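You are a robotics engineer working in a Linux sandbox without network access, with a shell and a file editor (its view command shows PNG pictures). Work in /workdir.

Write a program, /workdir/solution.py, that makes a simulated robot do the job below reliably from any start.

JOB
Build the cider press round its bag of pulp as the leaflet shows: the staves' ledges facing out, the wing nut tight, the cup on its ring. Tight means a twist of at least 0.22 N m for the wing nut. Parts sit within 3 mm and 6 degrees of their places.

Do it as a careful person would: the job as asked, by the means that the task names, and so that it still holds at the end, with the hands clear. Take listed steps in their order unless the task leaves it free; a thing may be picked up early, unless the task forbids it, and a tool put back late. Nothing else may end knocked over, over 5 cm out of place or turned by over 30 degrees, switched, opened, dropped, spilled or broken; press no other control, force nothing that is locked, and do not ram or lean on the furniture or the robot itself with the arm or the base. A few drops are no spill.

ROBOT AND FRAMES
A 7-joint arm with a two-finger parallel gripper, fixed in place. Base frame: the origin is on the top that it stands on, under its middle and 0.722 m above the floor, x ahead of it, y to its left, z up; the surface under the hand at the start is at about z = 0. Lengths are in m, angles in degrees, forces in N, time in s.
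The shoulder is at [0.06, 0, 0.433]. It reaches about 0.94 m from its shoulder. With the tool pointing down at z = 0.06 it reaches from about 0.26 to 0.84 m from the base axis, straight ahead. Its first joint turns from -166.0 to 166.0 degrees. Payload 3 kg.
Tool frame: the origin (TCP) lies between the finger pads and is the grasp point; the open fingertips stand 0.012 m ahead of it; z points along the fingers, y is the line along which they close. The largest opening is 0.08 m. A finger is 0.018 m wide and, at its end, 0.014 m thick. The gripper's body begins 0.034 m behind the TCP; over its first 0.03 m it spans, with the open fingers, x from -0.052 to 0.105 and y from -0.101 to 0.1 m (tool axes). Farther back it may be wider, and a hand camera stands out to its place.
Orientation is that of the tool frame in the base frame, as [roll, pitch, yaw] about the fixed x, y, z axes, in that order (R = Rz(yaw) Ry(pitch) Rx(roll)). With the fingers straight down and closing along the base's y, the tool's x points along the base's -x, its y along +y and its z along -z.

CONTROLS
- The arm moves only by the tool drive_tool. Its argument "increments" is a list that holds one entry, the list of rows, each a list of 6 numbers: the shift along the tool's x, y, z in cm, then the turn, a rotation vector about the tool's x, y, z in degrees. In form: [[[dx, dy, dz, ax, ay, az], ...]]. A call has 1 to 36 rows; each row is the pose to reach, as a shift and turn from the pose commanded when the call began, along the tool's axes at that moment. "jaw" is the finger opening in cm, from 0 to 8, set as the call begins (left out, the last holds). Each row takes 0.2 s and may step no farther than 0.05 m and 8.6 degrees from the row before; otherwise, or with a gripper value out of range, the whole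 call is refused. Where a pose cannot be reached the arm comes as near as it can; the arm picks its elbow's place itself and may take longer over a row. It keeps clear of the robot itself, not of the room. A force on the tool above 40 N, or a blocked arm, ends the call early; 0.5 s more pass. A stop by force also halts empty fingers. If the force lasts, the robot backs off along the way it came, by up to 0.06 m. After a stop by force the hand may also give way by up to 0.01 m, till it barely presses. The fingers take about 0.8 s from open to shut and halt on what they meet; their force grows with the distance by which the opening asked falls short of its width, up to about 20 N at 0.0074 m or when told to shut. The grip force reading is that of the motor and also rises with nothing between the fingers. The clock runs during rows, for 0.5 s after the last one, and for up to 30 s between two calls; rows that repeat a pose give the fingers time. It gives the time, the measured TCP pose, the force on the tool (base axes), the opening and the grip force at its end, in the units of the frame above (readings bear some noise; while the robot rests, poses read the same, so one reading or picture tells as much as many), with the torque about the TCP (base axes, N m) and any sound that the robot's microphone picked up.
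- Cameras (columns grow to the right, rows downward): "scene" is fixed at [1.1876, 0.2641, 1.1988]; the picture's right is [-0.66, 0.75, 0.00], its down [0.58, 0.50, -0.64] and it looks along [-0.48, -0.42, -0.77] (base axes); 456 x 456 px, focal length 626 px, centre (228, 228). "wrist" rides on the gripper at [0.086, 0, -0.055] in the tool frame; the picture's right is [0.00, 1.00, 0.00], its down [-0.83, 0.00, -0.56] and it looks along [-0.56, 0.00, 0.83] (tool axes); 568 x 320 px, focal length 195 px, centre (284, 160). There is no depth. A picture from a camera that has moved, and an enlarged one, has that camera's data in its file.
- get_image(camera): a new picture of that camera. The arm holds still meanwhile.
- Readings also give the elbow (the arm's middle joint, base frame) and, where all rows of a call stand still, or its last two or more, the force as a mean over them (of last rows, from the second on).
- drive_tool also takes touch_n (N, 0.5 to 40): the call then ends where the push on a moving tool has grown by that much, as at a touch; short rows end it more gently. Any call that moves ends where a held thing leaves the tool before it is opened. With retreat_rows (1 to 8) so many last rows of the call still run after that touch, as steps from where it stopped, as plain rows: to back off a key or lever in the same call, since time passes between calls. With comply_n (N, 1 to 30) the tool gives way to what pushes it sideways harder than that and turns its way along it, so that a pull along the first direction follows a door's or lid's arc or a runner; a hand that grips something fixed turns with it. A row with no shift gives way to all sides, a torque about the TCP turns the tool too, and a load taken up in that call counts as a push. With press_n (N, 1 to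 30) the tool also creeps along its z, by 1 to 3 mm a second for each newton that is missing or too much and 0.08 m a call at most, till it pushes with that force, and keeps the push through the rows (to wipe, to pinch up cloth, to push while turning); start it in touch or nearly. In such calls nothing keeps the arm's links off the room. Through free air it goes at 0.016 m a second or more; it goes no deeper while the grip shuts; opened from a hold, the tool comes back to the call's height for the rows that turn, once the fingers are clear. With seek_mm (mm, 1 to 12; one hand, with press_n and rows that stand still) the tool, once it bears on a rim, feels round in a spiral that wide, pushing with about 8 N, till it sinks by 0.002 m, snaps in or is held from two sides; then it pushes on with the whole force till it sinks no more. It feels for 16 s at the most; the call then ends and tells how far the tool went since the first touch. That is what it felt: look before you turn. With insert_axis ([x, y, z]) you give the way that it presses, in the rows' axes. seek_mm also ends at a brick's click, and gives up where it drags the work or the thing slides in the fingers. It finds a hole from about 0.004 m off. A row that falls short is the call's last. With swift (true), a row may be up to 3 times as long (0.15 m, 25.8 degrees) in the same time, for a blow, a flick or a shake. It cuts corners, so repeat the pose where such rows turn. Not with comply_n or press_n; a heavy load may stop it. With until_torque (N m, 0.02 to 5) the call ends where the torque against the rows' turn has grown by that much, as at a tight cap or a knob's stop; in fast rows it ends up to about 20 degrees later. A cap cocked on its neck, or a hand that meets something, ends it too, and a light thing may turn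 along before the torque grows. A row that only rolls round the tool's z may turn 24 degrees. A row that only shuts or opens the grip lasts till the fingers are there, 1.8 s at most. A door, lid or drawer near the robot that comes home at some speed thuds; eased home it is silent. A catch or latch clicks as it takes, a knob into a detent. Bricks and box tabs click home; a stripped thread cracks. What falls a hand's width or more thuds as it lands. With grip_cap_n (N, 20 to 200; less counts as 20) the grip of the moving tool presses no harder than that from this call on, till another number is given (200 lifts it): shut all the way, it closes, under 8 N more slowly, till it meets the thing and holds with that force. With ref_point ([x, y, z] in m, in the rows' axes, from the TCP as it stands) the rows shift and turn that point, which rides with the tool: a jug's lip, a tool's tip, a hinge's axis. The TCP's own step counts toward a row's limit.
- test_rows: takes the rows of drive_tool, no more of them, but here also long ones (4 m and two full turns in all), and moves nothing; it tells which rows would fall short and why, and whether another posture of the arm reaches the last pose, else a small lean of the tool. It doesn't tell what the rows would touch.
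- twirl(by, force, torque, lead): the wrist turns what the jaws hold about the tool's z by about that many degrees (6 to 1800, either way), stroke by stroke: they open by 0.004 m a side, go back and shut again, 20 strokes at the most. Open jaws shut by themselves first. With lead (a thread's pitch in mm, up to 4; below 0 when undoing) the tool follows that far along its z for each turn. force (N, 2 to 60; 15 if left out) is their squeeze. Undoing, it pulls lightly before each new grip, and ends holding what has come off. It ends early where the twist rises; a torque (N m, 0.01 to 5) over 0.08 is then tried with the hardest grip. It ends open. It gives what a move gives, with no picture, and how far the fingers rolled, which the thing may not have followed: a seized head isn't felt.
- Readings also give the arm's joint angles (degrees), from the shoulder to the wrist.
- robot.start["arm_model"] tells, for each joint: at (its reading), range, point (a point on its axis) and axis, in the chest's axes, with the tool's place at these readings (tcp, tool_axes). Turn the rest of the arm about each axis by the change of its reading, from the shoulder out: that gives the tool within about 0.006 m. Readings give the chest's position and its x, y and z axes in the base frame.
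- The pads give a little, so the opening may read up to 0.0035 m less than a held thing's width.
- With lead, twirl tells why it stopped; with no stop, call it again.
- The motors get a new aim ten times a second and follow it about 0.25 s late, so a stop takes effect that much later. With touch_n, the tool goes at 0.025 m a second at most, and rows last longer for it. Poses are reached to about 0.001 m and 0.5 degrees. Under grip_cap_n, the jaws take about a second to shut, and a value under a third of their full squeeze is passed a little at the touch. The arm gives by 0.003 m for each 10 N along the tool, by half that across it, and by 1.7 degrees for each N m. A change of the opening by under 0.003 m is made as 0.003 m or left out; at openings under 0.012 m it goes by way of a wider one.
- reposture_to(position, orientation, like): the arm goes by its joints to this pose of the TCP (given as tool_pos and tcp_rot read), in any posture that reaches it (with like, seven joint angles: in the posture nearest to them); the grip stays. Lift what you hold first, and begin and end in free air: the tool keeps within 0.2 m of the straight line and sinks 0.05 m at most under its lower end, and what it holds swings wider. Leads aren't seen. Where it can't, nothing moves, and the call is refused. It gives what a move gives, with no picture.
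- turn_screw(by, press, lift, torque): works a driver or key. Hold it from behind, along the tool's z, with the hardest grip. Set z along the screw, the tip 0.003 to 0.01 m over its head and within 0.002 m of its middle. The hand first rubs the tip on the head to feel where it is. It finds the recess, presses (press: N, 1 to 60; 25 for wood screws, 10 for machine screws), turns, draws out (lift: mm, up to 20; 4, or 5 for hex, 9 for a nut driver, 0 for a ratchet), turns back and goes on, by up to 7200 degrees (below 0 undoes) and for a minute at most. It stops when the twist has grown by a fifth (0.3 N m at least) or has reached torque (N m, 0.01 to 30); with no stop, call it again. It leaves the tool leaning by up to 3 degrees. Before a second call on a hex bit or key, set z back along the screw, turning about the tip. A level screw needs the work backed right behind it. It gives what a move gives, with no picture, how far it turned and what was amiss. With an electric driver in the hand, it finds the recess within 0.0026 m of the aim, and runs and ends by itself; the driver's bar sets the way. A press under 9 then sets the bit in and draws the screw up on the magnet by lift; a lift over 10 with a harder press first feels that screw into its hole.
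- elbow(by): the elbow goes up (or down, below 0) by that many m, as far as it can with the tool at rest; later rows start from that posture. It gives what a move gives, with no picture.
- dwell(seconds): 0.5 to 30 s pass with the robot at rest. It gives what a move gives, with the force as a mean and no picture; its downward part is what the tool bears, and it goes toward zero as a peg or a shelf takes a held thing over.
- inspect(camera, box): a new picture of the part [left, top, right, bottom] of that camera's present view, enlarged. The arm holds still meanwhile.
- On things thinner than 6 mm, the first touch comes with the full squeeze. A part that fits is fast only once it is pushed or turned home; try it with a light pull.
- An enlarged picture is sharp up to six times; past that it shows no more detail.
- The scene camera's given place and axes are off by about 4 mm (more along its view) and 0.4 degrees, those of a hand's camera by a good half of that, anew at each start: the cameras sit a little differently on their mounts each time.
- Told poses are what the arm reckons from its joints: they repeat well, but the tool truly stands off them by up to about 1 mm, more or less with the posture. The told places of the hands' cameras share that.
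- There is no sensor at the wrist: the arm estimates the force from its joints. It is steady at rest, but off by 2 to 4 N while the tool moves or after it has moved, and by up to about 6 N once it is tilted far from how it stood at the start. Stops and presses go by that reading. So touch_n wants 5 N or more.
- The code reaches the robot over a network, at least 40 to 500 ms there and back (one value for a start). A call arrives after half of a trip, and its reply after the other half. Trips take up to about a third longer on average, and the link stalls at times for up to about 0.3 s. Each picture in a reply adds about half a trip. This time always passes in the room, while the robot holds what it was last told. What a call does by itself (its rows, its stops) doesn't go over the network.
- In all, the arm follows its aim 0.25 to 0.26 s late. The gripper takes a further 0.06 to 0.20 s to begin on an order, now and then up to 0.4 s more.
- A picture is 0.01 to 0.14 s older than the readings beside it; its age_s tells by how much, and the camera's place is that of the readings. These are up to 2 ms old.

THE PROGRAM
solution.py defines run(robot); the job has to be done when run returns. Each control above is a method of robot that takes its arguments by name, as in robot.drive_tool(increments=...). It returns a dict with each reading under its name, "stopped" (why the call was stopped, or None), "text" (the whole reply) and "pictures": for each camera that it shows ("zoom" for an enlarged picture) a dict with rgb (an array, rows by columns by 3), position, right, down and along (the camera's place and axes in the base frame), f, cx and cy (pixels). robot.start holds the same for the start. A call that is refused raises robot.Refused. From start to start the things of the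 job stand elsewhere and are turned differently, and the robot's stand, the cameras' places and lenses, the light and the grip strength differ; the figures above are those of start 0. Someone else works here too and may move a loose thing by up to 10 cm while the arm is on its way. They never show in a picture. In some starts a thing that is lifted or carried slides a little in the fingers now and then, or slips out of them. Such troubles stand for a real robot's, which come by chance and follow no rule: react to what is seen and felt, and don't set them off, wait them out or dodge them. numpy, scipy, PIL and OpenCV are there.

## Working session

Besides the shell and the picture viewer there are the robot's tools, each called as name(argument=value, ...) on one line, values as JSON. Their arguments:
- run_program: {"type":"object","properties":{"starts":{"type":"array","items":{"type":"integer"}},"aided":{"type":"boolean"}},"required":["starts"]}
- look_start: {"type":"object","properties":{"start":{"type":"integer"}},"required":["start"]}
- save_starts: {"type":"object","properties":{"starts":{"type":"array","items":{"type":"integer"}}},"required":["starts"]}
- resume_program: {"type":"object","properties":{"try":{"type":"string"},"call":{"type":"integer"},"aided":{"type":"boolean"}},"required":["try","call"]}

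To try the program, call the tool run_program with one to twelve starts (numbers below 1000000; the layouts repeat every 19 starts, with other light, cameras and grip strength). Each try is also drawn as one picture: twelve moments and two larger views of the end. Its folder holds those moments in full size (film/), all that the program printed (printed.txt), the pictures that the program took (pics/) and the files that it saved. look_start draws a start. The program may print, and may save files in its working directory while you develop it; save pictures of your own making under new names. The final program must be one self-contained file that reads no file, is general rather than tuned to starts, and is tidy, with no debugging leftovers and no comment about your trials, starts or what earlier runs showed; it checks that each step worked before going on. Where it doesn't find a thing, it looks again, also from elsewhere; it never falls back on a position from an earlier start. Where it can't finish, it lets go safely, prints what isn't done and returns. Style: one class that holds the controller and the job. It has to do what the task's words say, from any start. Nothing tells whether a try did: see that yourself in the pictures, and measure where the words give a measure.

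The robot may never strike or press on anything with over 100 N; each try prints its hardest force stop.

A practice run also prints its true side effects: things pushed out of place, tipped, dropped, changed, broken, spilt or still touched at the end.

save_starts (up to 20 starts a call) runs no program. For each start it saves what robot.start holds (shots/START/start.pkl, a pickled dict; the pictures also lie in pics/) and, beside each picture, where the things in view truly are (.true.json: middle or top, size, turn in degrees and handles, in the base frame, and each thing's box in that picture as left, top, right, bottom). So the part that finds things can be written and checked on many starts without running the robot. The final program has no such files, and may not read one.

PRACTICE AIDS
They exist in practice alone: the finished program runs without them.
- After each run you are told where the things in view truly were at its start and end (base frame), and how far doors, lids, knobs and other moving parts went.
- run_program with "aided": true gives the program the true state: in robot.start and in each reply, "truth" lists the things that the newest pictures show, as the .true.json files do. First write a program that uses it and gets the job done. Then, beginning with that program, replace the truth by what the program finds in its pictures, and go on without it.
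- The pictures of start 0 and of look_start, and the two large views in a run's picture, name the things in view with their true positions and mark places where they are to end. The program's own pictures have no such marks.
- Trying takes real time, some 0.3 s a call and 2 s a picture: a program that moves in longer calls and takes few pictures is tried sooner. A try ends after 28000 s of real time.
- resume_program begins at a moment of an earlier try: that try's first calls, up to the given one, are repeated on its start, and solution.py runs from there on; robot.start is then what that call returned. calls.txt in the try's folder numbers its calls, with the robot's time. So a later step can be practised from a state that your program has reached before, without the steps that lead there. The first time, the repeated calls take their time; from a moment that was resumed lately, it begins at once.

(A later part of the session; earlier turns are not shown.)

```bash
cd /workdir && export OMP_NUM_THREADS=1 OPENBLAS_NUM_THREADS=1 && cat > dev/t_hold.py <<'EOF'
import sys,re; sys.path.insert(0,'/workdir/dev')
from t_views import *
rng=np.random.default_rng(0); np.set_printoptions(precision=1)
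res=[]
for run in sorted(glob.glob('runs/019*')):
    L=open(run+'/log.txt').read().split('\n'); anchor=None; fresh=False
    for i,l in enumerate(L):
        if l.startswith('  gripped'): fresh=True
        if 'seated?' in l or l.startswith('== '): anchor=None
        m=re.match(r'  held (.*) change \[(.*?)\] support',l)
        if not m: continue
        n=int(re.search(r'view (\d+)',L[i+1]).group(1)); v,T,O,_=getview(run,n); part=T[0]
        hold=inverse(v.tool)@part.pose
        if fresh: anchor=inverse(twisted(inverse(hold),-np.array(m.group(2).split(),float)/1000)); fresh=False; k=0
        if anchor is None: continue
        k+=1
        at=v.tool@anchor; fits=[refit(make_thing(part.name,at),[v],O,leeway_in_hand(v.tool,at[:3,3],s,w),rng) for s,w in((0.3,0.3),(1.5,2.5))]
        ch=[1000*twist_between(np.eye(4),inverse(at)@f.pose) for f in fits]
        far=[1000*np.linalg.norm(corners_of(f)-carry(at,part.shape.corners),axis=1).max() for f in fits]
        res.append((part.name,run[9:],n,k,round(fits[0].support,2),round(fits[1].support,2),round(fits[0].support/fits[1].support,2),ch[0][:3],ch[1],np.array(far)))
pickle.dump(res,open('/tmp/hold.pk','wb'))
for name in PARTS:
    R=[r for r in res if r[0]==name]
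    if R:
        print(name,len(R),'ratio pct',np.percentile([100*r[6] for r in R],[5,10,25,50,75]),'tight sd',np.std([r[7] for r in R if r[6]>.85],0),np.mean([r[7] for r in R if r[6]>.85],0))
        for r in R:
            if r[6]<0.88 and r[3]<4: print('   ',*r[1:])
EOF
python3 dev/t_hold.py | cut -c1-150
```

```text
hoop 46 ratio pct [ 19.   28.5  83.5  96.  100. ] tight sd [0.2 0.7 0.5] [0.1 0.3 0.3]
    start22 133 2 0.12 0.58 0.21 [-0.1  0.3  0.2] [  0.2  -0.3  -6.   -2.7 -67.    0.6] [ 0.8 12.1]
    start22 135 3 0.14 0.73 0.19 [-0.1  0.4 -0.2] [  2.2  -0.3  -3.8  -4.6 -53.8   0.3] [0.8 9. ]
    start28 192 2 0.3 0.74 0.41 [-0.1  1.   0.8] [  0.7   0.   -5.8   1.3 -76.6  -0. ] [ 3.3 12.8]
    start28 194 3 0.26 0.72 0.36 [-0.  -0.7  0.2] [  0.6  -0.2  -5.7  -0.3 -73.4   1.8] [ 1.3 12.4]
    start29 181 1 0.59 0.81 0.73 [-0.   0.3 -0.1] [ -0.4  -1.2   1.7  -1.3 -26.8  -2.6] [0.8 4.4]
    start29 182 2 0.57 0.85 0.68 [ 0.   0.3 -0.2] [ -1.2  -1.2   1.7  -0.6 -51.7   0.8] [0.9 6.8]
    start29 184 3 0.6 0.82 0.73 [ 0.   0.3 -0.3] [ -0.5  -1.5   1.6   5.4 -29.1  -5.2] [1.  4.8]
    start30 176 1 0.58 0.7 0.83 [0.1 0.2 0. ] [ 1.2 -0.  -3.3 -6.1 32.6 -1.4] [0.4 6.5]
    start30 177 2 0.6 0.71 0.85 [ 0.   0.2 -0. ] [-0.4  0.  -0.7 -6.3 30.5 -0. ] [0.4 3.5]
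half plate 76 ratio pct [79.  87.5 92.  96.  99. ] tight sd [0.5 0.5 0.3] [ 0.2 -0.1 -0.1]
    start21 132 2 0.5 0.7 0.71 [-0.3  1.  -0.7] [-0.4  2.8 -1.5 45.2 -3.2 -0.2] [1.6 4.8]
    start21 136 1 0.54 0.74 0.73 [-0.8  0.8  0.4] [ -0.7   2.3   0.2 -10.9   1.7  -7.1] [1.8 2.7]
    start22 150 3 0.67 0.84 0.8 [ 0.8  0.3 -0.4] [  0.8   2.3   0.1  41.6 -16.   -5.2] [0.9 3.4]
    start23 144 1 0.68 0.77 0.87 [ 0.6 -0.4  0.2] [ 0.5 -0.5  1.2 -1.9 62.  -3.8] [0.9 2.6]
    start23 145 2 0.66 0.84 0.79 [ 0.6 -0.5  0.5] [ 0.7 -0.7  1.3 -0.8 65.5 -2.9] [1.1 2.9]
    start27 136 2 0.62 0.86 0.72 [-0.2  0.1 -0.2] [  0.3   0.1  -3.1   2.9 -87.5   3.5] [0.5 2.8]
wing nut 32 ratio pct [ 96.5  97.1  98.8  99.  100. ] tight sd [0.2 0.4 0.2] [-0.1  0.1  0. ]
cup 26 ratio pct [74.  75.  78.  86.5 93.8] tight sd [0.4 0.3 0.5] [ 0.3 -0.4  0.1]
    start24 306 1 0.48 0.63 0.76 [ 0.5 -0.2  0.7] [ 0.7  1.5  1.9 34.3 -9.9  5. ] [1.  3.2]
    start24 309 3 0.52 0.66 0.78 [ 0.4 -0.1  0.7] [ 0.7  1.4  1.8 25.5 -9.   4.8] [0.9 2.9]
    start26 235 1 0.7 0.8 0.87 [ 0.5 -0.6 -0.4] [  0.9   0.3   0.6  30.4 -36.4  25.9] [2.1 2. ]
    start28 300 1 0.53 0.68 0.78 [-0.3 -0.6  0.6] [ -1.5  -1.2   0.7 -12.   10.    5.8] [1.  2.2]
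    start28 301 2 0.52 0.68 0.76 [-0.1 -0.6  0.6] [-1.4 -1.   1.  -3.3 -1.4  3.4] [1.1 2. ]
    start28 303 3 0.49 0.67 0.73 [-0.1 -0.6  0.5] [ -1.6  -1.1   1.    6.6 -14.7  -1.1] [1.  2.9]
    start29 317 2 0.5 0.65 0.77 [-0.4 -0.8  0.6] [  1.2  -1.5   1.9 -17.6 -31.5   3.5] [1.2 3.4]
    start29 319 3 0.46 0.53 0.86 [-0.5 -0.8  0.6] [  1.4  -1.4   1.8 -15.9 -27.2   3.6] [1.2 3.2]
    start30 270 1 0.49 0.63 0.78 [ 0.6  0.1 -0.2] [ 1.   2.   0.8 47.  -6.1 -0.9] [0.7 3. ]
disc 33 ratio pct [ 95.6  96.   97.   98.  100. ] tight sd [0.4 0.3 0.2] [-0.3  0.1  0.1]
block 61 ratio pct [77. 82. 90. 93. 96.] tight sd [0.2 0.4 0.2] [-0.   0.1 -0.3]
    start22 171 1 0.64 0.75 0.86 [ 0.3  0.9 -0.2] [ 2.2  0.9 -1.1  1.2  5.6  5.7] [1.4 2.9]
    start22 185 1 0.63 0.82 0.77 [ 0.1  0.5 -0.4] [  1.2   0.5  -4.1  -0.1 -63.2  -2.8] [0.9 7. ]
    start23 184 2 0.63 0.75 0.84 [-0.  -0.4 -0.3] [  0.5  -0.4  -1.7  -0.8 -16.6  -3.5] [0.7 2.5]
    start26 173 1 0.59 0.77 0.77 [-0.1  0.4 -0.1] [-3.   0.5 -1.1 -0.4 -1.3 -6.8] [1.  3.4]
    start26 174 2 0.6 0.71 0.85 [-0.   0.1 -0.2] [-2.2  0.3 -0.7 -2.  -7.6 -4.1] [0.4 2.6]
    start28 229 2 0.45 0.68 0.67 [ 0.1 -0.1 -0.1] [ -1.3   0.2  -3.9  -0.3 114.8   1.6] [0.5 9. ]
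    start28 230 3 0.48 0.78 0.61 [-0.1  0.7 -0.2] [ -2.1   0.2  -4.4  -0.4 101.6   1.8] [1.4 9.1]
    start28 244 1 0.58 0.75 0.78 [-0.2  0.6  0.1] [-2.2  0.6 -0.2  1.  -1.4  4.4] [0.8 2.4]
    start29 233 2 0.54 0.66 0.83 [-0.3  0.4 -0.2] [-2.   0.3 -1.3 -0.3  0.2 -1.7] [0.9 2.5]
    start29 262 2 0.65 0.79 0.82 [-0.1 -1.  -0.3] [ 0.3 -1.1 -2.3  2.8 17.1 -8.2] [1.6 3.4]
    start29 264 3 0.7 0.8 0.87 [ 0.  -1.1 -0.3] [ 0.5 -1.1 -2.   2.3 16.  -8.4] [1.6 3.2]
stave 448 ratio pct [78. 89. 95. 98. 99.] tight sd [0.5 0.6 0.2] [-0.1 -0.   0. ]
    start19 50 3 0.71 0.82 0.87 [ 0.3 -0.3 -0. ] [  0.9  -0.4   0.2   2.8 -48.3   6. ] [0.5 4.4]
    start21 3 1 0.65 0.81 0.81 [-0.9  0.2  0. ] [-3.1  0.7  0.4 -3.5 -3.2  3.3] [1.  3.7]
    start21 4 2 0.58 0.74 0.78 [-0.6  0.6 -0.2] [-2.9  0.4 -0.  -3.8 11.   8. ] [0.9 3. ]
    start22 47 1 0.44 0.51 0.85 [-1.8  0.   0.2] [-1.6 -0.  -0.9  2.6 -0.6  1.1] [1.9 1.9]
    start22 48 2 0.42 0.56 0.74 [-0.5 -0.4  0.2] [-1.9 -0.4 -2.8  0.6 16.8 -0.2] [0.7 3.5]
    start22 50 3 0.44 0.71 0.62 [ 0.2 -0.1  0.1] [  2.2   0.   -0.4   2.5 -38.2   4.3] [0.3 2.4]
    start22 64 1 0.53 0.73 0.73 [-0.3  0.6 -0.1] [-2.7  0.5 -0.5  1.9 10.8  0.5] [0.8 2.8]
    start22 97 1 0.63 0.72 0.86 [-0.6  0.5 -0.2] [ -2.1   0.8  -1.1  -5.2  -1.6 -18.6] [1.5 3.1]
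    start22 100 3 0.59 0.81 0.72 [-0.3  1.5 -0.2] [-0.5  2.6 -0.6 16.7 -1.5 -4.7] [1.6 2.8]
    start22 121 1 0.69 0.82 0.84 [-1.2 -0.4  0.1] [-2.7 -0.6 -1.2  8.5 -5.3 13.2] [1.6 4. ]
    start24 55 1 0.62 0.81 0.76 [-0.3  0.2  0.2] [ -1.7   0.    0.1  -2.  -12.1  -1.4] [0.4 3. ]
    start24 56 2 0.67 0.83 0.81 [-0.2  0.1  0.1] [  0.1   0.1  -0.   -3.1 -39.6  -0.2] [0.6 4.1]
    start24 58 3 0.65 0.83 0.78 [-0.3  0.2  0.3] [-3.4  0.1 -0.1 -2.6  7.5  2.3] [0.6 3.5]
    start25 33 1 0.61 0.81 0.75 [-0.8 -0.   0.3] [-2.8 -0.3 -0.1  1.7  4.3 -0. ] [0.9 2.8]
    start25 36 3 0.58 0.84 0.69 [-0.1 -1.   0.3] [ -2.6  -0.6  -0.4  -0.6 -10.2   3.5] [1.1 3.8]
    start26 61 1 0.66 0.83 0.8 [-0.5 -0.6 -0.1] [-2.4 -0.7  0.1  1.6 -8.4 16.2] [0.8 3.6]
    start26 62 2 0.58 0.72 0.81 [-0.7 -0.   0.4] [-3.4 -0.2 -0.   9.4 54.6 10.6] [1.1 3.6]
    start27 26 1 0.71 0.82 0.87 [-0.8  0.4  0.1] [-2.4  0.8 -0.6  7.3  2.2 -1.8] [0.9 2.7]
    start27 27 2 0.66 0.78 0.85 [-0.7  0.7  0.1] [ -3.4  -0.1  -1.2  -2.1 -12.7   0.6] [1.1 4.9]
    start27 46 1 0.64 0.75 0.85 [-0.1  0.4  0.1] [-2.3  0.8 -0.3 15.4  1.7  6. ] [0.4 2.6]
    start27 47 2 0.61 0.79 0.77 [-0.3 -0.   0.2] [-2.9  0.4 -0.1 14.  14.9 15.1] [1.2 3.1]
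    start27 60 1 0.67 0.84 0.8 [-0.2  0.   0. ] [-3.3 -0.7 -1.1 -3.4 -8.4  7.3] [0.3 4.5]
    start27 61 2 0.62 0.78 0.8 [-0.2 -0.   0.1] [-2.5 -0.5 -0.7 -2.1 -8.2 -0.6] [0.3 3.4]
    start28 128 1 0.7 0.83 0.85 [ 0.1 -0.  -0.9] [ -1.5  -0.1  -2.  -12.3  20.8 -12.3] [1.3 2.6]
    start28 129 2 0.59 0.84 0.71 [-0.2 -0.   0.5] [ -0.3   0.   -1.4  -8.3  -2.9 -18.5] [1.  1.9]
    start29 70 1 0.5 0.64 0.79 [ 0.3  0.5 -0.1] [  0.6   1.5  -0.5   2.9 -14.3  -4.1] [1.1 1.7]
    start29 71 2 0.56 0.74 0.76 [ 0.3  0.3 -0. ] [  0.9   1.3  -0.4  -0.6 -17.3  -3.9] [0.9 1.7]
    start29 113 2 0.52 0.85 0.62 [-0.3 -0.1  0.1] [-3.1  0.4 -1.2 -2.   2.9 -1.4] [0.8 3.3]
    start29 114 3 0.5 0.86 0.58 [-0.4 -0.   0.1] [-2.7  0.4 -1.1 -2.1 -3.4 -6. ] [0.8 3.4]
    start30 149 2 0.56 0.67 0.83 [0.2 0.2 0. ] [  3.6   0.7   1.1  15.5 -40.7   2. ] [0.6 4. ]
```

```bash
cd /workdir && export OMP_NUM_THREADS=1 OPENBLAS_NUM_THREADS=1 && cat > dev/t_eps.py <<'EOF'
import sys,re; sys.path.insert(0,'/workdir/dev')
from t_views import *
rng=np.random.default_rng(0); np.set_printoptions(precision=2)
def solve(thing,spread,views,others,reach,sig=0.6):
    found=[e for e in (edge_profiles(v,thing,others,reach) for v in views) if e]
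    S=thing.shape; B=[]
    for e in found:
        crease=(np.sum(S.n1*S.n2,1)<0.87)[e.index]
        out=np.sum(((S.n1+S.n2)[e.index]@thing.pose[:3,:3].T)*e.across,1)
        eye=carry(inverse(thing.pose),e.view.pose[:3,3]); f1,f2=(np.sum(n*(S.mid-eye),1)[e.index]<0 for n in (S.n1,S.n2))
        B.append(np.c_[lever(e,thing.pose[:3,3])@spread,-out*crease*(f1!=f2)*sig*MM,-out*crease*(f1==f2)*sig*MM])
    levers=np.concatenate(B)
    offsets, strengths = (np.concatenate(p) for p in zip(*map(edge_peaks, found)))
    noise = np.concatenate([np.full(len(e.mid), 0.15 * MM + 0.3 * e.pixel) for e in found])
    weight = np.concatenate([e.weight for e in found]) / (2 * noise) ** 2
    rows, x = np.arange(len(levers)), np.zeros(8)
    for share in (0.5, 0.4, 0.3, 0.2, 0.15, 0.1):
        width = np.maximum(share * reach, 1.5 * noise)[:, None]
        likely = strengths ** 2 * np.exp(-0.5 * ((offsets - (levers @ x)[:, None]) / width) ** 2)
        best = likely.argmax(1)
        weighted = levers.T * weight * likely[rows, best]
        x = np.linalg.solve(weighted @ levers + np.eye(len(x)), weighted @ offsets[rows, best])
    return x[6:]*sig
res={}
for run in sorted(glob.glob('runs/019*')):
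    L=open(run+'/log.txt').read().split('\n'); fresh=False
    for i,l in enumerate(L):
        if l.startswith('  gripped'): fresh=True
        if l.startswith('  confirm') and 'view' in L[i+1]:
            n=int(re.search(r'view (\d+)',L[i+1]).group(1)); v,T,O,_=getview(run,n)
            if float(l.split('support ')[1].split()[0])>0.55: res.setdefault((T[0].name,'ground'),[]).append(solve(T[0],leeway(1,0.3,0.2,1),[v],O,2*MM))
        m=re.match(r'  held (.*) change \[(.*?)\] support',l)
        if not m or not fresh: continue
        n=int(re.search(r'view (\d+)',L[i+1]).group(1)); v,T,O,_=getview(run,n); part=T[0]
        hold=inverse(v.tool)@part.pose
        anchor=inverse(twisted(inverse(hold),-np.array(m.group(2).split(),float)/1000)); fresh=False
        at=v.tool@anchor
        res.setdefault((part.name,'held'),[]).append(solve(make_thing(part.name,at),leeway_in_hand(v.tool,at[:3,3],0.4,0.4),[v],O,2*MM))
for k in sorted(res): print(k,len(res[k]),'median',np.median(res[k],0),'sd',np.std(res[k],0))
EOF
python3 dev/t_eps.py; python3 dev/t_views.py 019_start24 2 1.4 306 -306 304 -304
```

```text
('block', 'ground') 69 median [0.17 0.  ] sd [0.16 0.4 ]
('block', 'held') 17 median [0.23 0.  ] sd [0.13 0.12]
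('cup', 'ground') 14 median [ 0.22 -0.04] sd [0.49 0.56]
('cup', 'held') 6 median [ 0.2  -0.05] sd [0.49 0.66]
('disc', 'ground') 16 median [-0.02 -0.05] sd [0.08 0.12]
('disc', 'held') 8 median [0.02 0.01] sd [0.07 0.07]
('half plate', 'ground') 51 median [0.06 0.  ] sd [0.1  0.19]
('half plate', 'held') 22 median [0.05 0.  ] sd [0.14 0.16]
('hoop', 'ground') 23 median [ 0.15 -0.21] sd [0.14 0.53]
('hoop', 'held') 11 median [ 0.13 -0.14] sd [0.05 0.44]
('stave', 'ground') 434 median [ 0.09 -0.07] sd [0.12 0.2 ]
('stave', 'held') 125 median [ 0.1  -0.04] sd [0.14 0.26]
('wing nut', 'ground') 22 median [ 0.   -0.03] sd [0.03 0.06]
('wing nut', 'held') 9 median [0.04 0.01] sd [0.05 0.02]
```

View /workdir/pics/views.png

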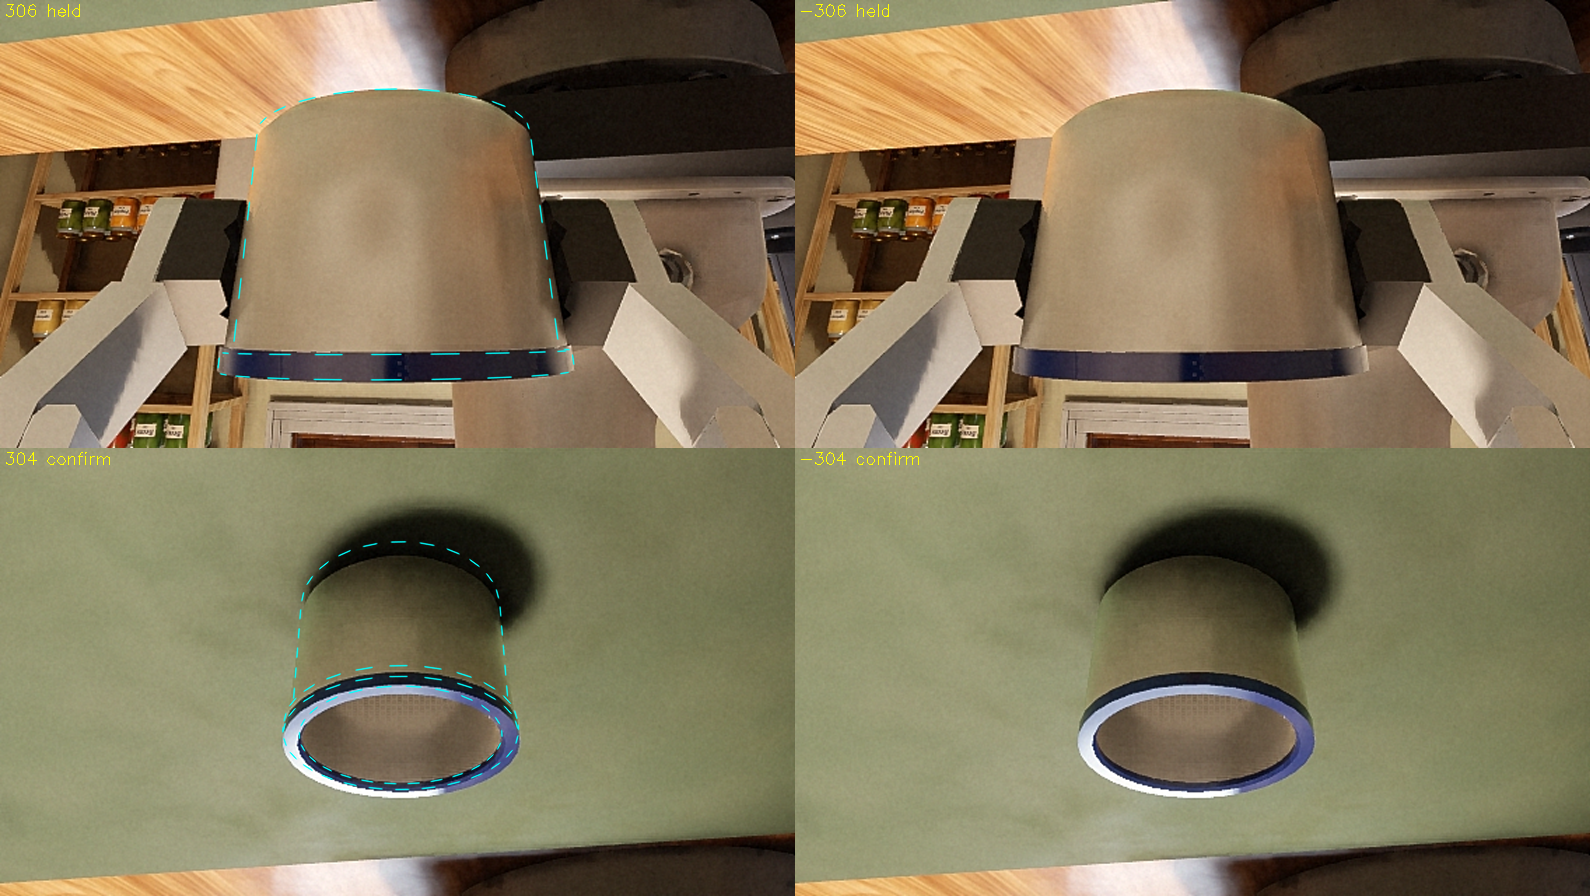

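```bash
cd /workdir && export OMP_NUM_THREADS=1 OPENBLAS_NUM_THREADS=1 && cat > dev/t_cup.py <<'EOF'
import sys,re; sys.path.insert(0,'/workdir/dev')
from t_views import *
rng=np.random.default_rng(0); np.set_printoptions(precision=2)
def groups(name):
    G_=[]
    for run in sorted(glob.glob('runs/019*')):
        L=open(run+'/log.txt').read().split('\n'); fresh=False
        for i,l in enumerate(L):
            if l.startswith('  gripped'): fresh=True
            if l.startswith('  confirm '+name) and 'view' in L[i+1] and float(l.split('support ')[1].split()[0])>0.6:
                n=int(re.search(r'view (\d+)',L[i+1]).group(1)); v,T,O,_=getview(run,n); G_.append((T[0],v,O,leeway(2,0.3,0.15,2),run,n))
            m=re.match(r'  held (.*) change \[(.*?)\] support',l)
            if not m or not fresh: continue
            fresh=False
            if m.group(1)!=name: continue
            n=int(re.search(r'view (\d+)',L[i+1]).group(1)); v,T,O,_=getview(run,n); part=T[0]
            at=v.tool@inverse(twisted(inverse(inverse(v.tool)@part.pose),-np.array(m.group(2).split(),float)/1000))
            G_.append((make_thing(name,at),v,O,leeway_in_hand(v.tool,at[:3,3],0.7,0.7),run,n))
    return G_
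def fitshape(make,P,free,GR,reach=2*MM,prior=1.5):
    for it in range(4):
        S=make(P); D=[]
        for k in free:
            Q=dict(P); Q[k]+=0.02; S2=make(Q); d,i=cKDTree(S2.mid).query(S.mid); dd=(S2.mid[i]-S.mid)/0.02; dd[d>1e-4]=0; D.append(dd)
        B=[];F=[]
        for g,(t,v,O,sp,_,_) in enumerate(GR):
            t.shape=S; e=edge_profiles(v,t,O,reach); F.append(e)
            B.append(np.c_[np.array([np.sum(d[e.index]@t.pose[:3,:3].T*e.across,1) for d in D]).T*prior,np.kron(np.eye(len(GR))[g],lever(e,t.pose[:3,3])@sp)])
        A=np.concatenate(B); off,st=(np.concatenate(p) for p in zip(*map(edge_peaks,F))); x=np.zeros(A.shape[1]); r=np.arange(len(A))
        for w in (.5,.4,.3,.2,.15,.15):
            L=st**2*np.exp(-.5*((off-(A@x)[:,None])/(w*reach))**2); b=L.argmax(1); W=A.T*L[r,b]/.0004**2; H=W@A+np.eye(len(x)); x=np.linalg.solve(H,W@off[r,b])
        for k,v in zip(free,x): P[k]+=v*prior
        sd=np.sqrt(np.diag(np.linalg.inv(H)))*prior
        print(' '.join('%s=%.2f(%.2f)'%(k,P[k],s) for k,s in zip(free,sd)))
    for g,(t,v,O,sp,_,_) in enumerate(GR): t.shape=make(P); t.pose=twisted(t.pose,sp@x[len(free)+6*g:][:6])
    print('support',np.array([edge_support(t,[v],O)[0] for t,v,O,*_ in GR]))
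if __name__=='__main__':
    GR=groups('cup')
    make=lambda P: make_shape([lathe((P['r0'],P['z0']),(P['r1'],P['z1'])),lathe((P['r2'],P['z1']),(P['r2'],P['z2']))],circles=[(0,P['z2'],P['r3'],1)])
    P=dict(r0=23,z0=0,r1=25.5,z1=33.5,r2=26.3,z2=36,r3=22.6)
    fitshape(make,P,['r0','r1','z1','r2','z2','r3'],GR)
    grid([overlay(G,v,[t],O,1.4) for t,v,O,*_ in GR[2:8]],2,'pics/views.png')
EOF
python3 dev/t_cup.py
```

```text
r0=23.44(0.08) r1=25.92(0.09) z1=33.38(0.09) r2=26.57(0.05) z2=35.70(0.08) r3=22.40(0.05)
r0=23.70(0.08) r1=26.04(0.09) z1=34.65(0.09) r2=26.76(0.05) z2=35.02(0.08) r3=22.53(0.05)
r0=23.65(0.08) r1=25.97(0.09) z1=34.63(0.08) r2=26.83(0.05) z2=34.72(0.08) r3=22.69(0.05)
r0=23.46(0.07) r1=26.38(0.05) z1=34.50(0.07) r2=26.52(0.05) z2=34.70(0.07) r3=22.83(0.06)
support [0.6  0.49 0.67 0.51 0.5  0.68 0.66 0.38 0.58 0.64 0.59 0.64 0.67 0.68 0.74 0.51 0.47 0.64 0.58 0.6 ]
```

View /workdir/pics/views.png

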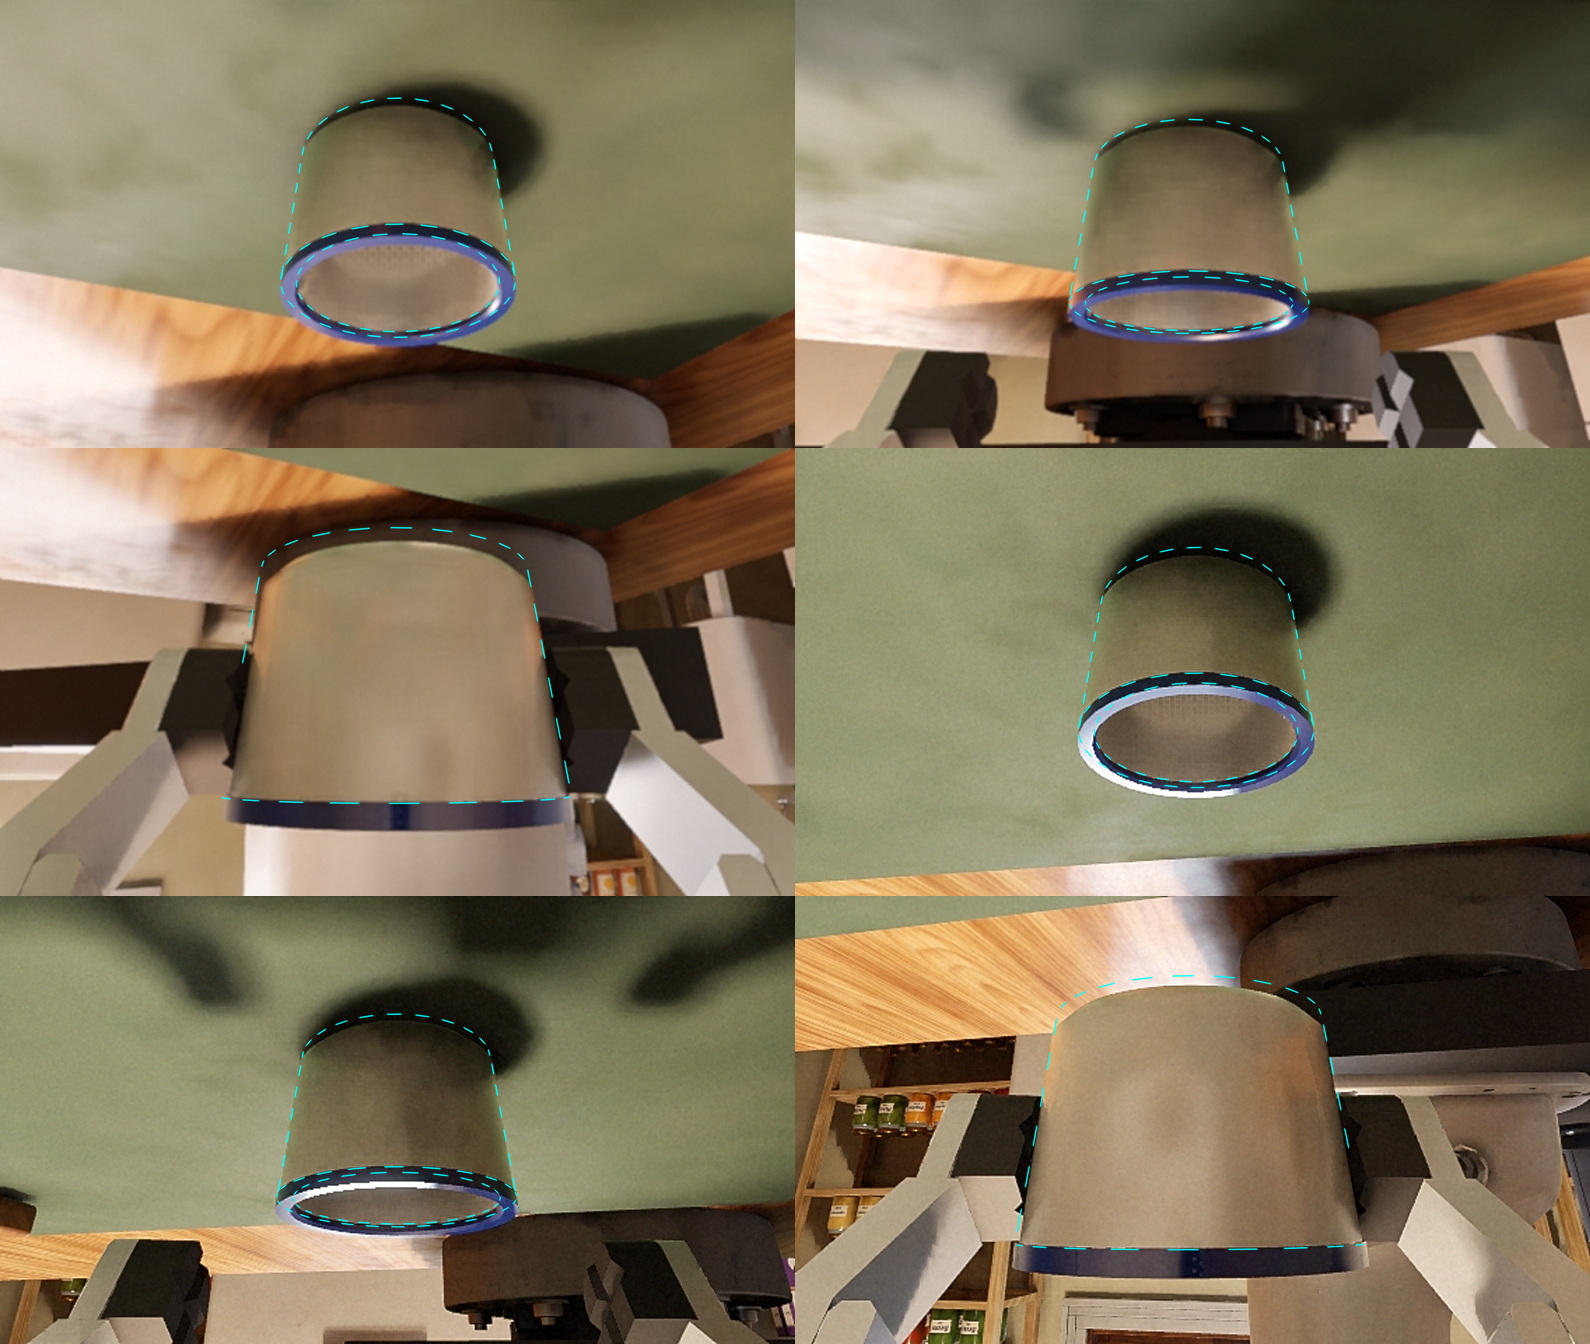

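```bash
cd /workdir && export OMP_NUM_THREADS=1 OPENBLAS_NUM_THREADS=1 && python3 - <<'EOF'
import json,glob
seen={}
for f in glob.glob('shots/*/pics/*.true.json'):
    d=json.load(open(f)); T=d if isinstance(d,list) else d.get('things',d)
    for t in T:
        seen.setdefault(t['name'],[]).append(t)
for k,v in seen.items(): print(k,len(v),{a:b for a,b in v[0].items() if a!='box'}, sorted({round(t['centre'][2],3) for t in v if 'centre' in t}))
EOF
python3 - <<'EOF'
import sys; sys.path.insert(0,'/workdir/dev')
from t_cup import *
GR=groups('cup')
make=lambda P: make_shape([lathe((P['r0'],P['z0']),(P['r1'],P['z1'])),lathe((P['r2'],P['z1']),(P['r2'],P['z2']))],circles=[(0,P['z2'],P['r3'],1)])
P=dict(r0=23,z0=2,r1=25.9,z1=34.6,r2=26.5,z2=37.6,r3=22.6)
fitshape(make,P,['r0','z0','r1','z1','r2','z2','r3'],GR)
grid([overlay(G,v,[t],O,1.2) for t,v,O,*_ in GR[3:7]],2,'pics/views.png')
EOF
```

```text
press stand 38 {'name': 'press stand', 'centre': [0.376, 0.208, 0.117], 'size': [0.245, 0.176, 0.222], 'yaw': 145.0, 'tilt': 2, 'foot_top_z': [0.0, 0.233]} [0.117, 0.118, 0.119, 0.12]
stave 304 {'name': 'stave', 'centre': [0.712, 0.418, 0.062], 'size': [0.032, 0.013, 0.105], 'yaw': -50.0, 'tilt': 0, 'foot_top_z': [0.009, 0.114]} [0.007, 0.011, 0.016, 0.053, 0.062]
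hoop 38 {'name': 'hoop', 'centre': [0.812, 0.228, 0.017], 'size': [0.18, 0.137, 0.016], 'yaw': -62.0, 'tilt': 0, 'foot_top_z': [0.009, 0.025]} [0.017]
half plate 76 {'name': 'half plate', 'centre': [0.329, 0.033, 0.023], 'size': [0.044, 0.102, 0.028], 'yaw': -135.0, 'tilt': 0, 'foot_top_z': [0.009, 0.037]} [0.021, 0.023]
packing block 74 {'name': 'packing block', 'centre': [0.383, -0.043, 0.019], 'size': [0.086, 0.02, 0.02], 'yaw': -135.0, 'tilt': 0, 'foot_top_z': [0.009, 0.029]} [0.019]
iron disc 38 {'name': 'iron disc', 'centre': [0.191, -0.194, 0.015], 'size': [0.056, 0.053, 0.012], 'yaw': 61.0, 'tilt': 0, 'foot_top_z': [0.009, 0.021]} [0.006, 0.015]
enamel cup 38 {'name': 'enamel cup', 'centre': [0.262, -0.065, 0.027], 'size': [0.052, 0.051, 0.036], 'yaw': 177.0, 'tilt': 0, 'foot_top_z': [0.009, 0.045]} [0.024, 0.027]
wing nut 2 {'name': 'wing nut', 'centre': [0.359, -0.09, 0.022], 'size': [0.126, 0.029, 0.026], 'yaw': 105.0, 'tilt': 0, 'foot_top_z': [0.009, 0.035]} [0.022]
r0=23.62(0.08) z0=2.34(0.19) r1=25.81(0.10) z1=34.48(0.14) r2=26.43(0.06) z2=37.37(0.13) r3=22.97(0.06)
r0=23.78(0.08) z0=2.20(0.19) r1=25.88(0.10) z1=34.33(0.14) r2=26.52(0.05) z2=37.23(0.13) r3=23.11(0.06)
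r0=23.78(0.08) z0=2.14(0.19) r1=25.90(0.11) z1=34.31(0.14) r2=26.53(0.05) z2=37.22(0.13) r3=23.12(0.06)
r0=23.77(0.08) z0=2.10(0.19) r1=25.91(0.11) z1=34.31(0.14) r2=26.53(0.05) z2=37.21(0.13) r3=23.12(0.06)
support [0.75 0.73 0.8  0.75 0.69 0.83 0.85 0.72 0.79 0.83 0.6  0.8  0.84 0.56 0.88 0.74 0.64 0.78 0.81 0.73]
```

View /workdir/pics/views.png

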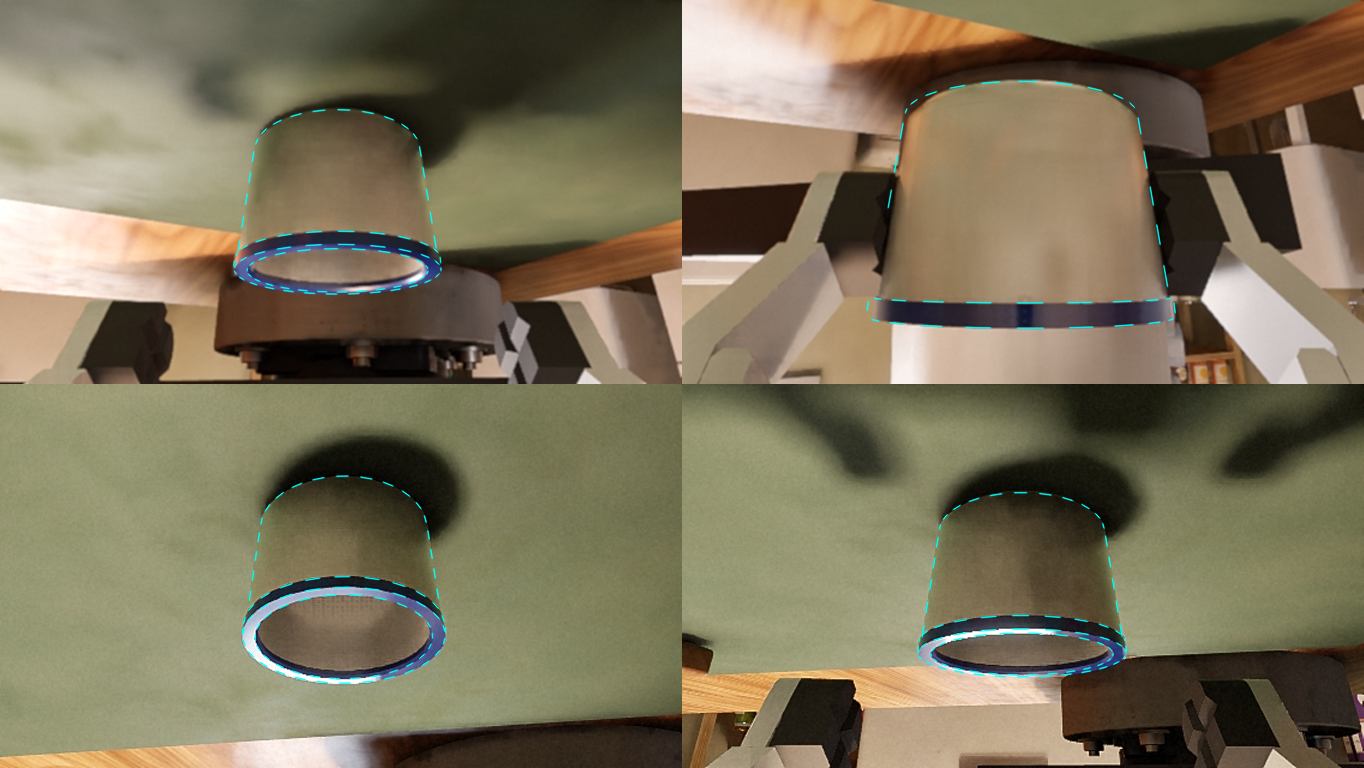

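```bash
cd /workdir && export OMP_NUM_THREADS=1 OPENBLAS_NUM_THREADS=1 && sed -i 's/t.shape=S; e=edge_profiles(v,t,O,reach); F.append(e)/t.shape=S\n            for e in [edge_profiles(w,t,O,reach) for w in (v if isinstance(v,list) else [v])]:\n              F.append(e)/; s/^            B.append(np.c_\[np.array(\[np.sum(d/              B.append(np.c_[np.array([np.sum(d/; s/edge_support(t,\[v\],O)\[0\] for t,v,O/edge_support(t,v if isinstance(v,list) else [v],O)[0] for t,v,O/' dev/t_cup.py && python3 - <<'EOF'
import sys; sys.path.insert(0,'/workdir/dev')
from t_cup import *
GR=groups('cup'); M=[]
for run in sorted(glob.glob('runs/019*')):
    n=len(glob.glob(run+'/v*.pk')); D=[(k,pickle.load(open('%s/v%03d.pk'%(run,k),'rb'))) for k in range(1,n+1)]
    ks=[k for k,d in D if d['tag']=='search' and d['things'] and d['things'][0][0]=='cup' and d['things'][0][1][2,3]<0.012]
    if ks:
        V=[getview(run,k) for k in ks[:4]]; M.append((V[0][1][0],[v[0] for v in V],V[0][2],leeway(2,0.1,0.1,2),run,ks)); print(run,ks,V[0][1][0].pose[:3,3])
make=lambda P: make_shape([lathe((P['r0'],P['z0']),(P['r1'],P['z1'])),lathe((P['r2'],P['z1']),(P['r2'],P['z2']))],circles=[(0,P['z2'],P['r3'],1)])
for dz in (0,-1):
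    P=dict(r0=23.8,z0=2.1+dz,r1=25.9,z1=34.3+dz,r2=26.5,z2=37.2+dz,r3=23.1)
    fitshape(make,P,['r0','z0','r1','z1','r2','z2','r3'],M)
# pairs of confirm views share one pose
P2=[]
for a,b in zip(GR,GR[1:]):
    if a[4]==b[4] and b[5]==a[5]+1 and a[3][2,2]==b[3][2,2] and gap(a[0].pose,b[0].pose)[0]<0.003: P2.append((b[0],[a[1],b[1]],b[2],leeway(3,0.2,0.1,2),0,0))
P=dict(r0=23.8,z0=2.1,r1=25.9,z1=34.3,r2=26.5,z2=37.2,r3=23.1); print(len(P2))
fitshape(make,P,['r0','z0','r1','z1','r2','z2','r3'],P2+M)
EOF
```

```text
runs/019_start22 [252, 253, 254, 255] [ 0.26 -0.06  0.01]
runs/019_start24 [300, 301, 302, 303] [ 0.08 -0.31  0.01]
r0=23.94(0.13) z0=1.44(0.37) r1=26.32(0.24) z1=35.46(0.25) r2=26.78(0.05) z2=36.39(0.10) r3=23.04(0.05)
r0=23.83(0.13) z0=1.14(0.36) r1=26.51(0.18) z1=36.35(0.20) r2=26.80(0.05) z2=36.37(0.10) r3=23.03(0.05)
r0=23.78(0.12) z0=1.13(0.36) r1=26.78(0.05) z1=36.34(0.12) r2=26.79(0.05) z2=36.41(0.10) r3=23.06(0.05)
r0=23.77(0.12) z0=1.13(0.36) r1=26.77(0.05) z1=36.37(0.12) r2=26.79(0.05) z2=36.43(0.10) r3=23.07(0.05)
support [0.82 0.82]
r0=23.88(0.14) z0=1.37(0.38) r1=26.05(0.24) z1=34.03(0.22) r2=26.76(0.04) z2=36.44(0.10) r3=23.08(0.05)
r0=23.87(0.14) z0=1.38(0.38) r1=26.26(0.24) z1=34.08(0.22) r2=26.76(0.05) z2=36.45(0.10) r3=23.08(0.05)
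r0=23.83(0.13) z0=1.31(0.38) r1=26.40(0.20) z1=34.07(0.23) r2=26.76(0.05) z2=36.45(0.10) r3=23.08(0.05)
r0=23.80(0.13) z0=1.22(0.38) r1=26.38(0.17) z1=34.08(0.23) r2=26.76(0.05) z2=36.44(0.10) r3=23.07(0.05)
support [0.79 0.82]
7
r0=23.99(0.06) z0=1.88(0.13) r1=25.96(0.10) z1=34.00(0.09) r2=26.68(0.03) z2=36.86(0.07) r3=23.19(0.03)
r0=24.01(0.06) z0=1.72(0.13) r1=26.04(0.10) z1=33.95(0.09) r2=26.69(0.03) z2=36.75(0.07) r3=23.19(0.03)
r0=23.99(0.06) z0=1.63(0.13) r1=26.06(0.10) z1=33.93(0.09) r2=26.70(0.03) z2=36.71(0.07) r3=23.18(0.03)
r0=23.99(0.06) z0=1.60(0.13) r1=26.07(0.10) z1=33.92(0.09) r2=26.70(0.03) z2=36.70(0.07) r3=23.18(0.03)
support [0.78 0.8  0.85 0.88 0.83 0.86 0.8  0.78 0.81]
```

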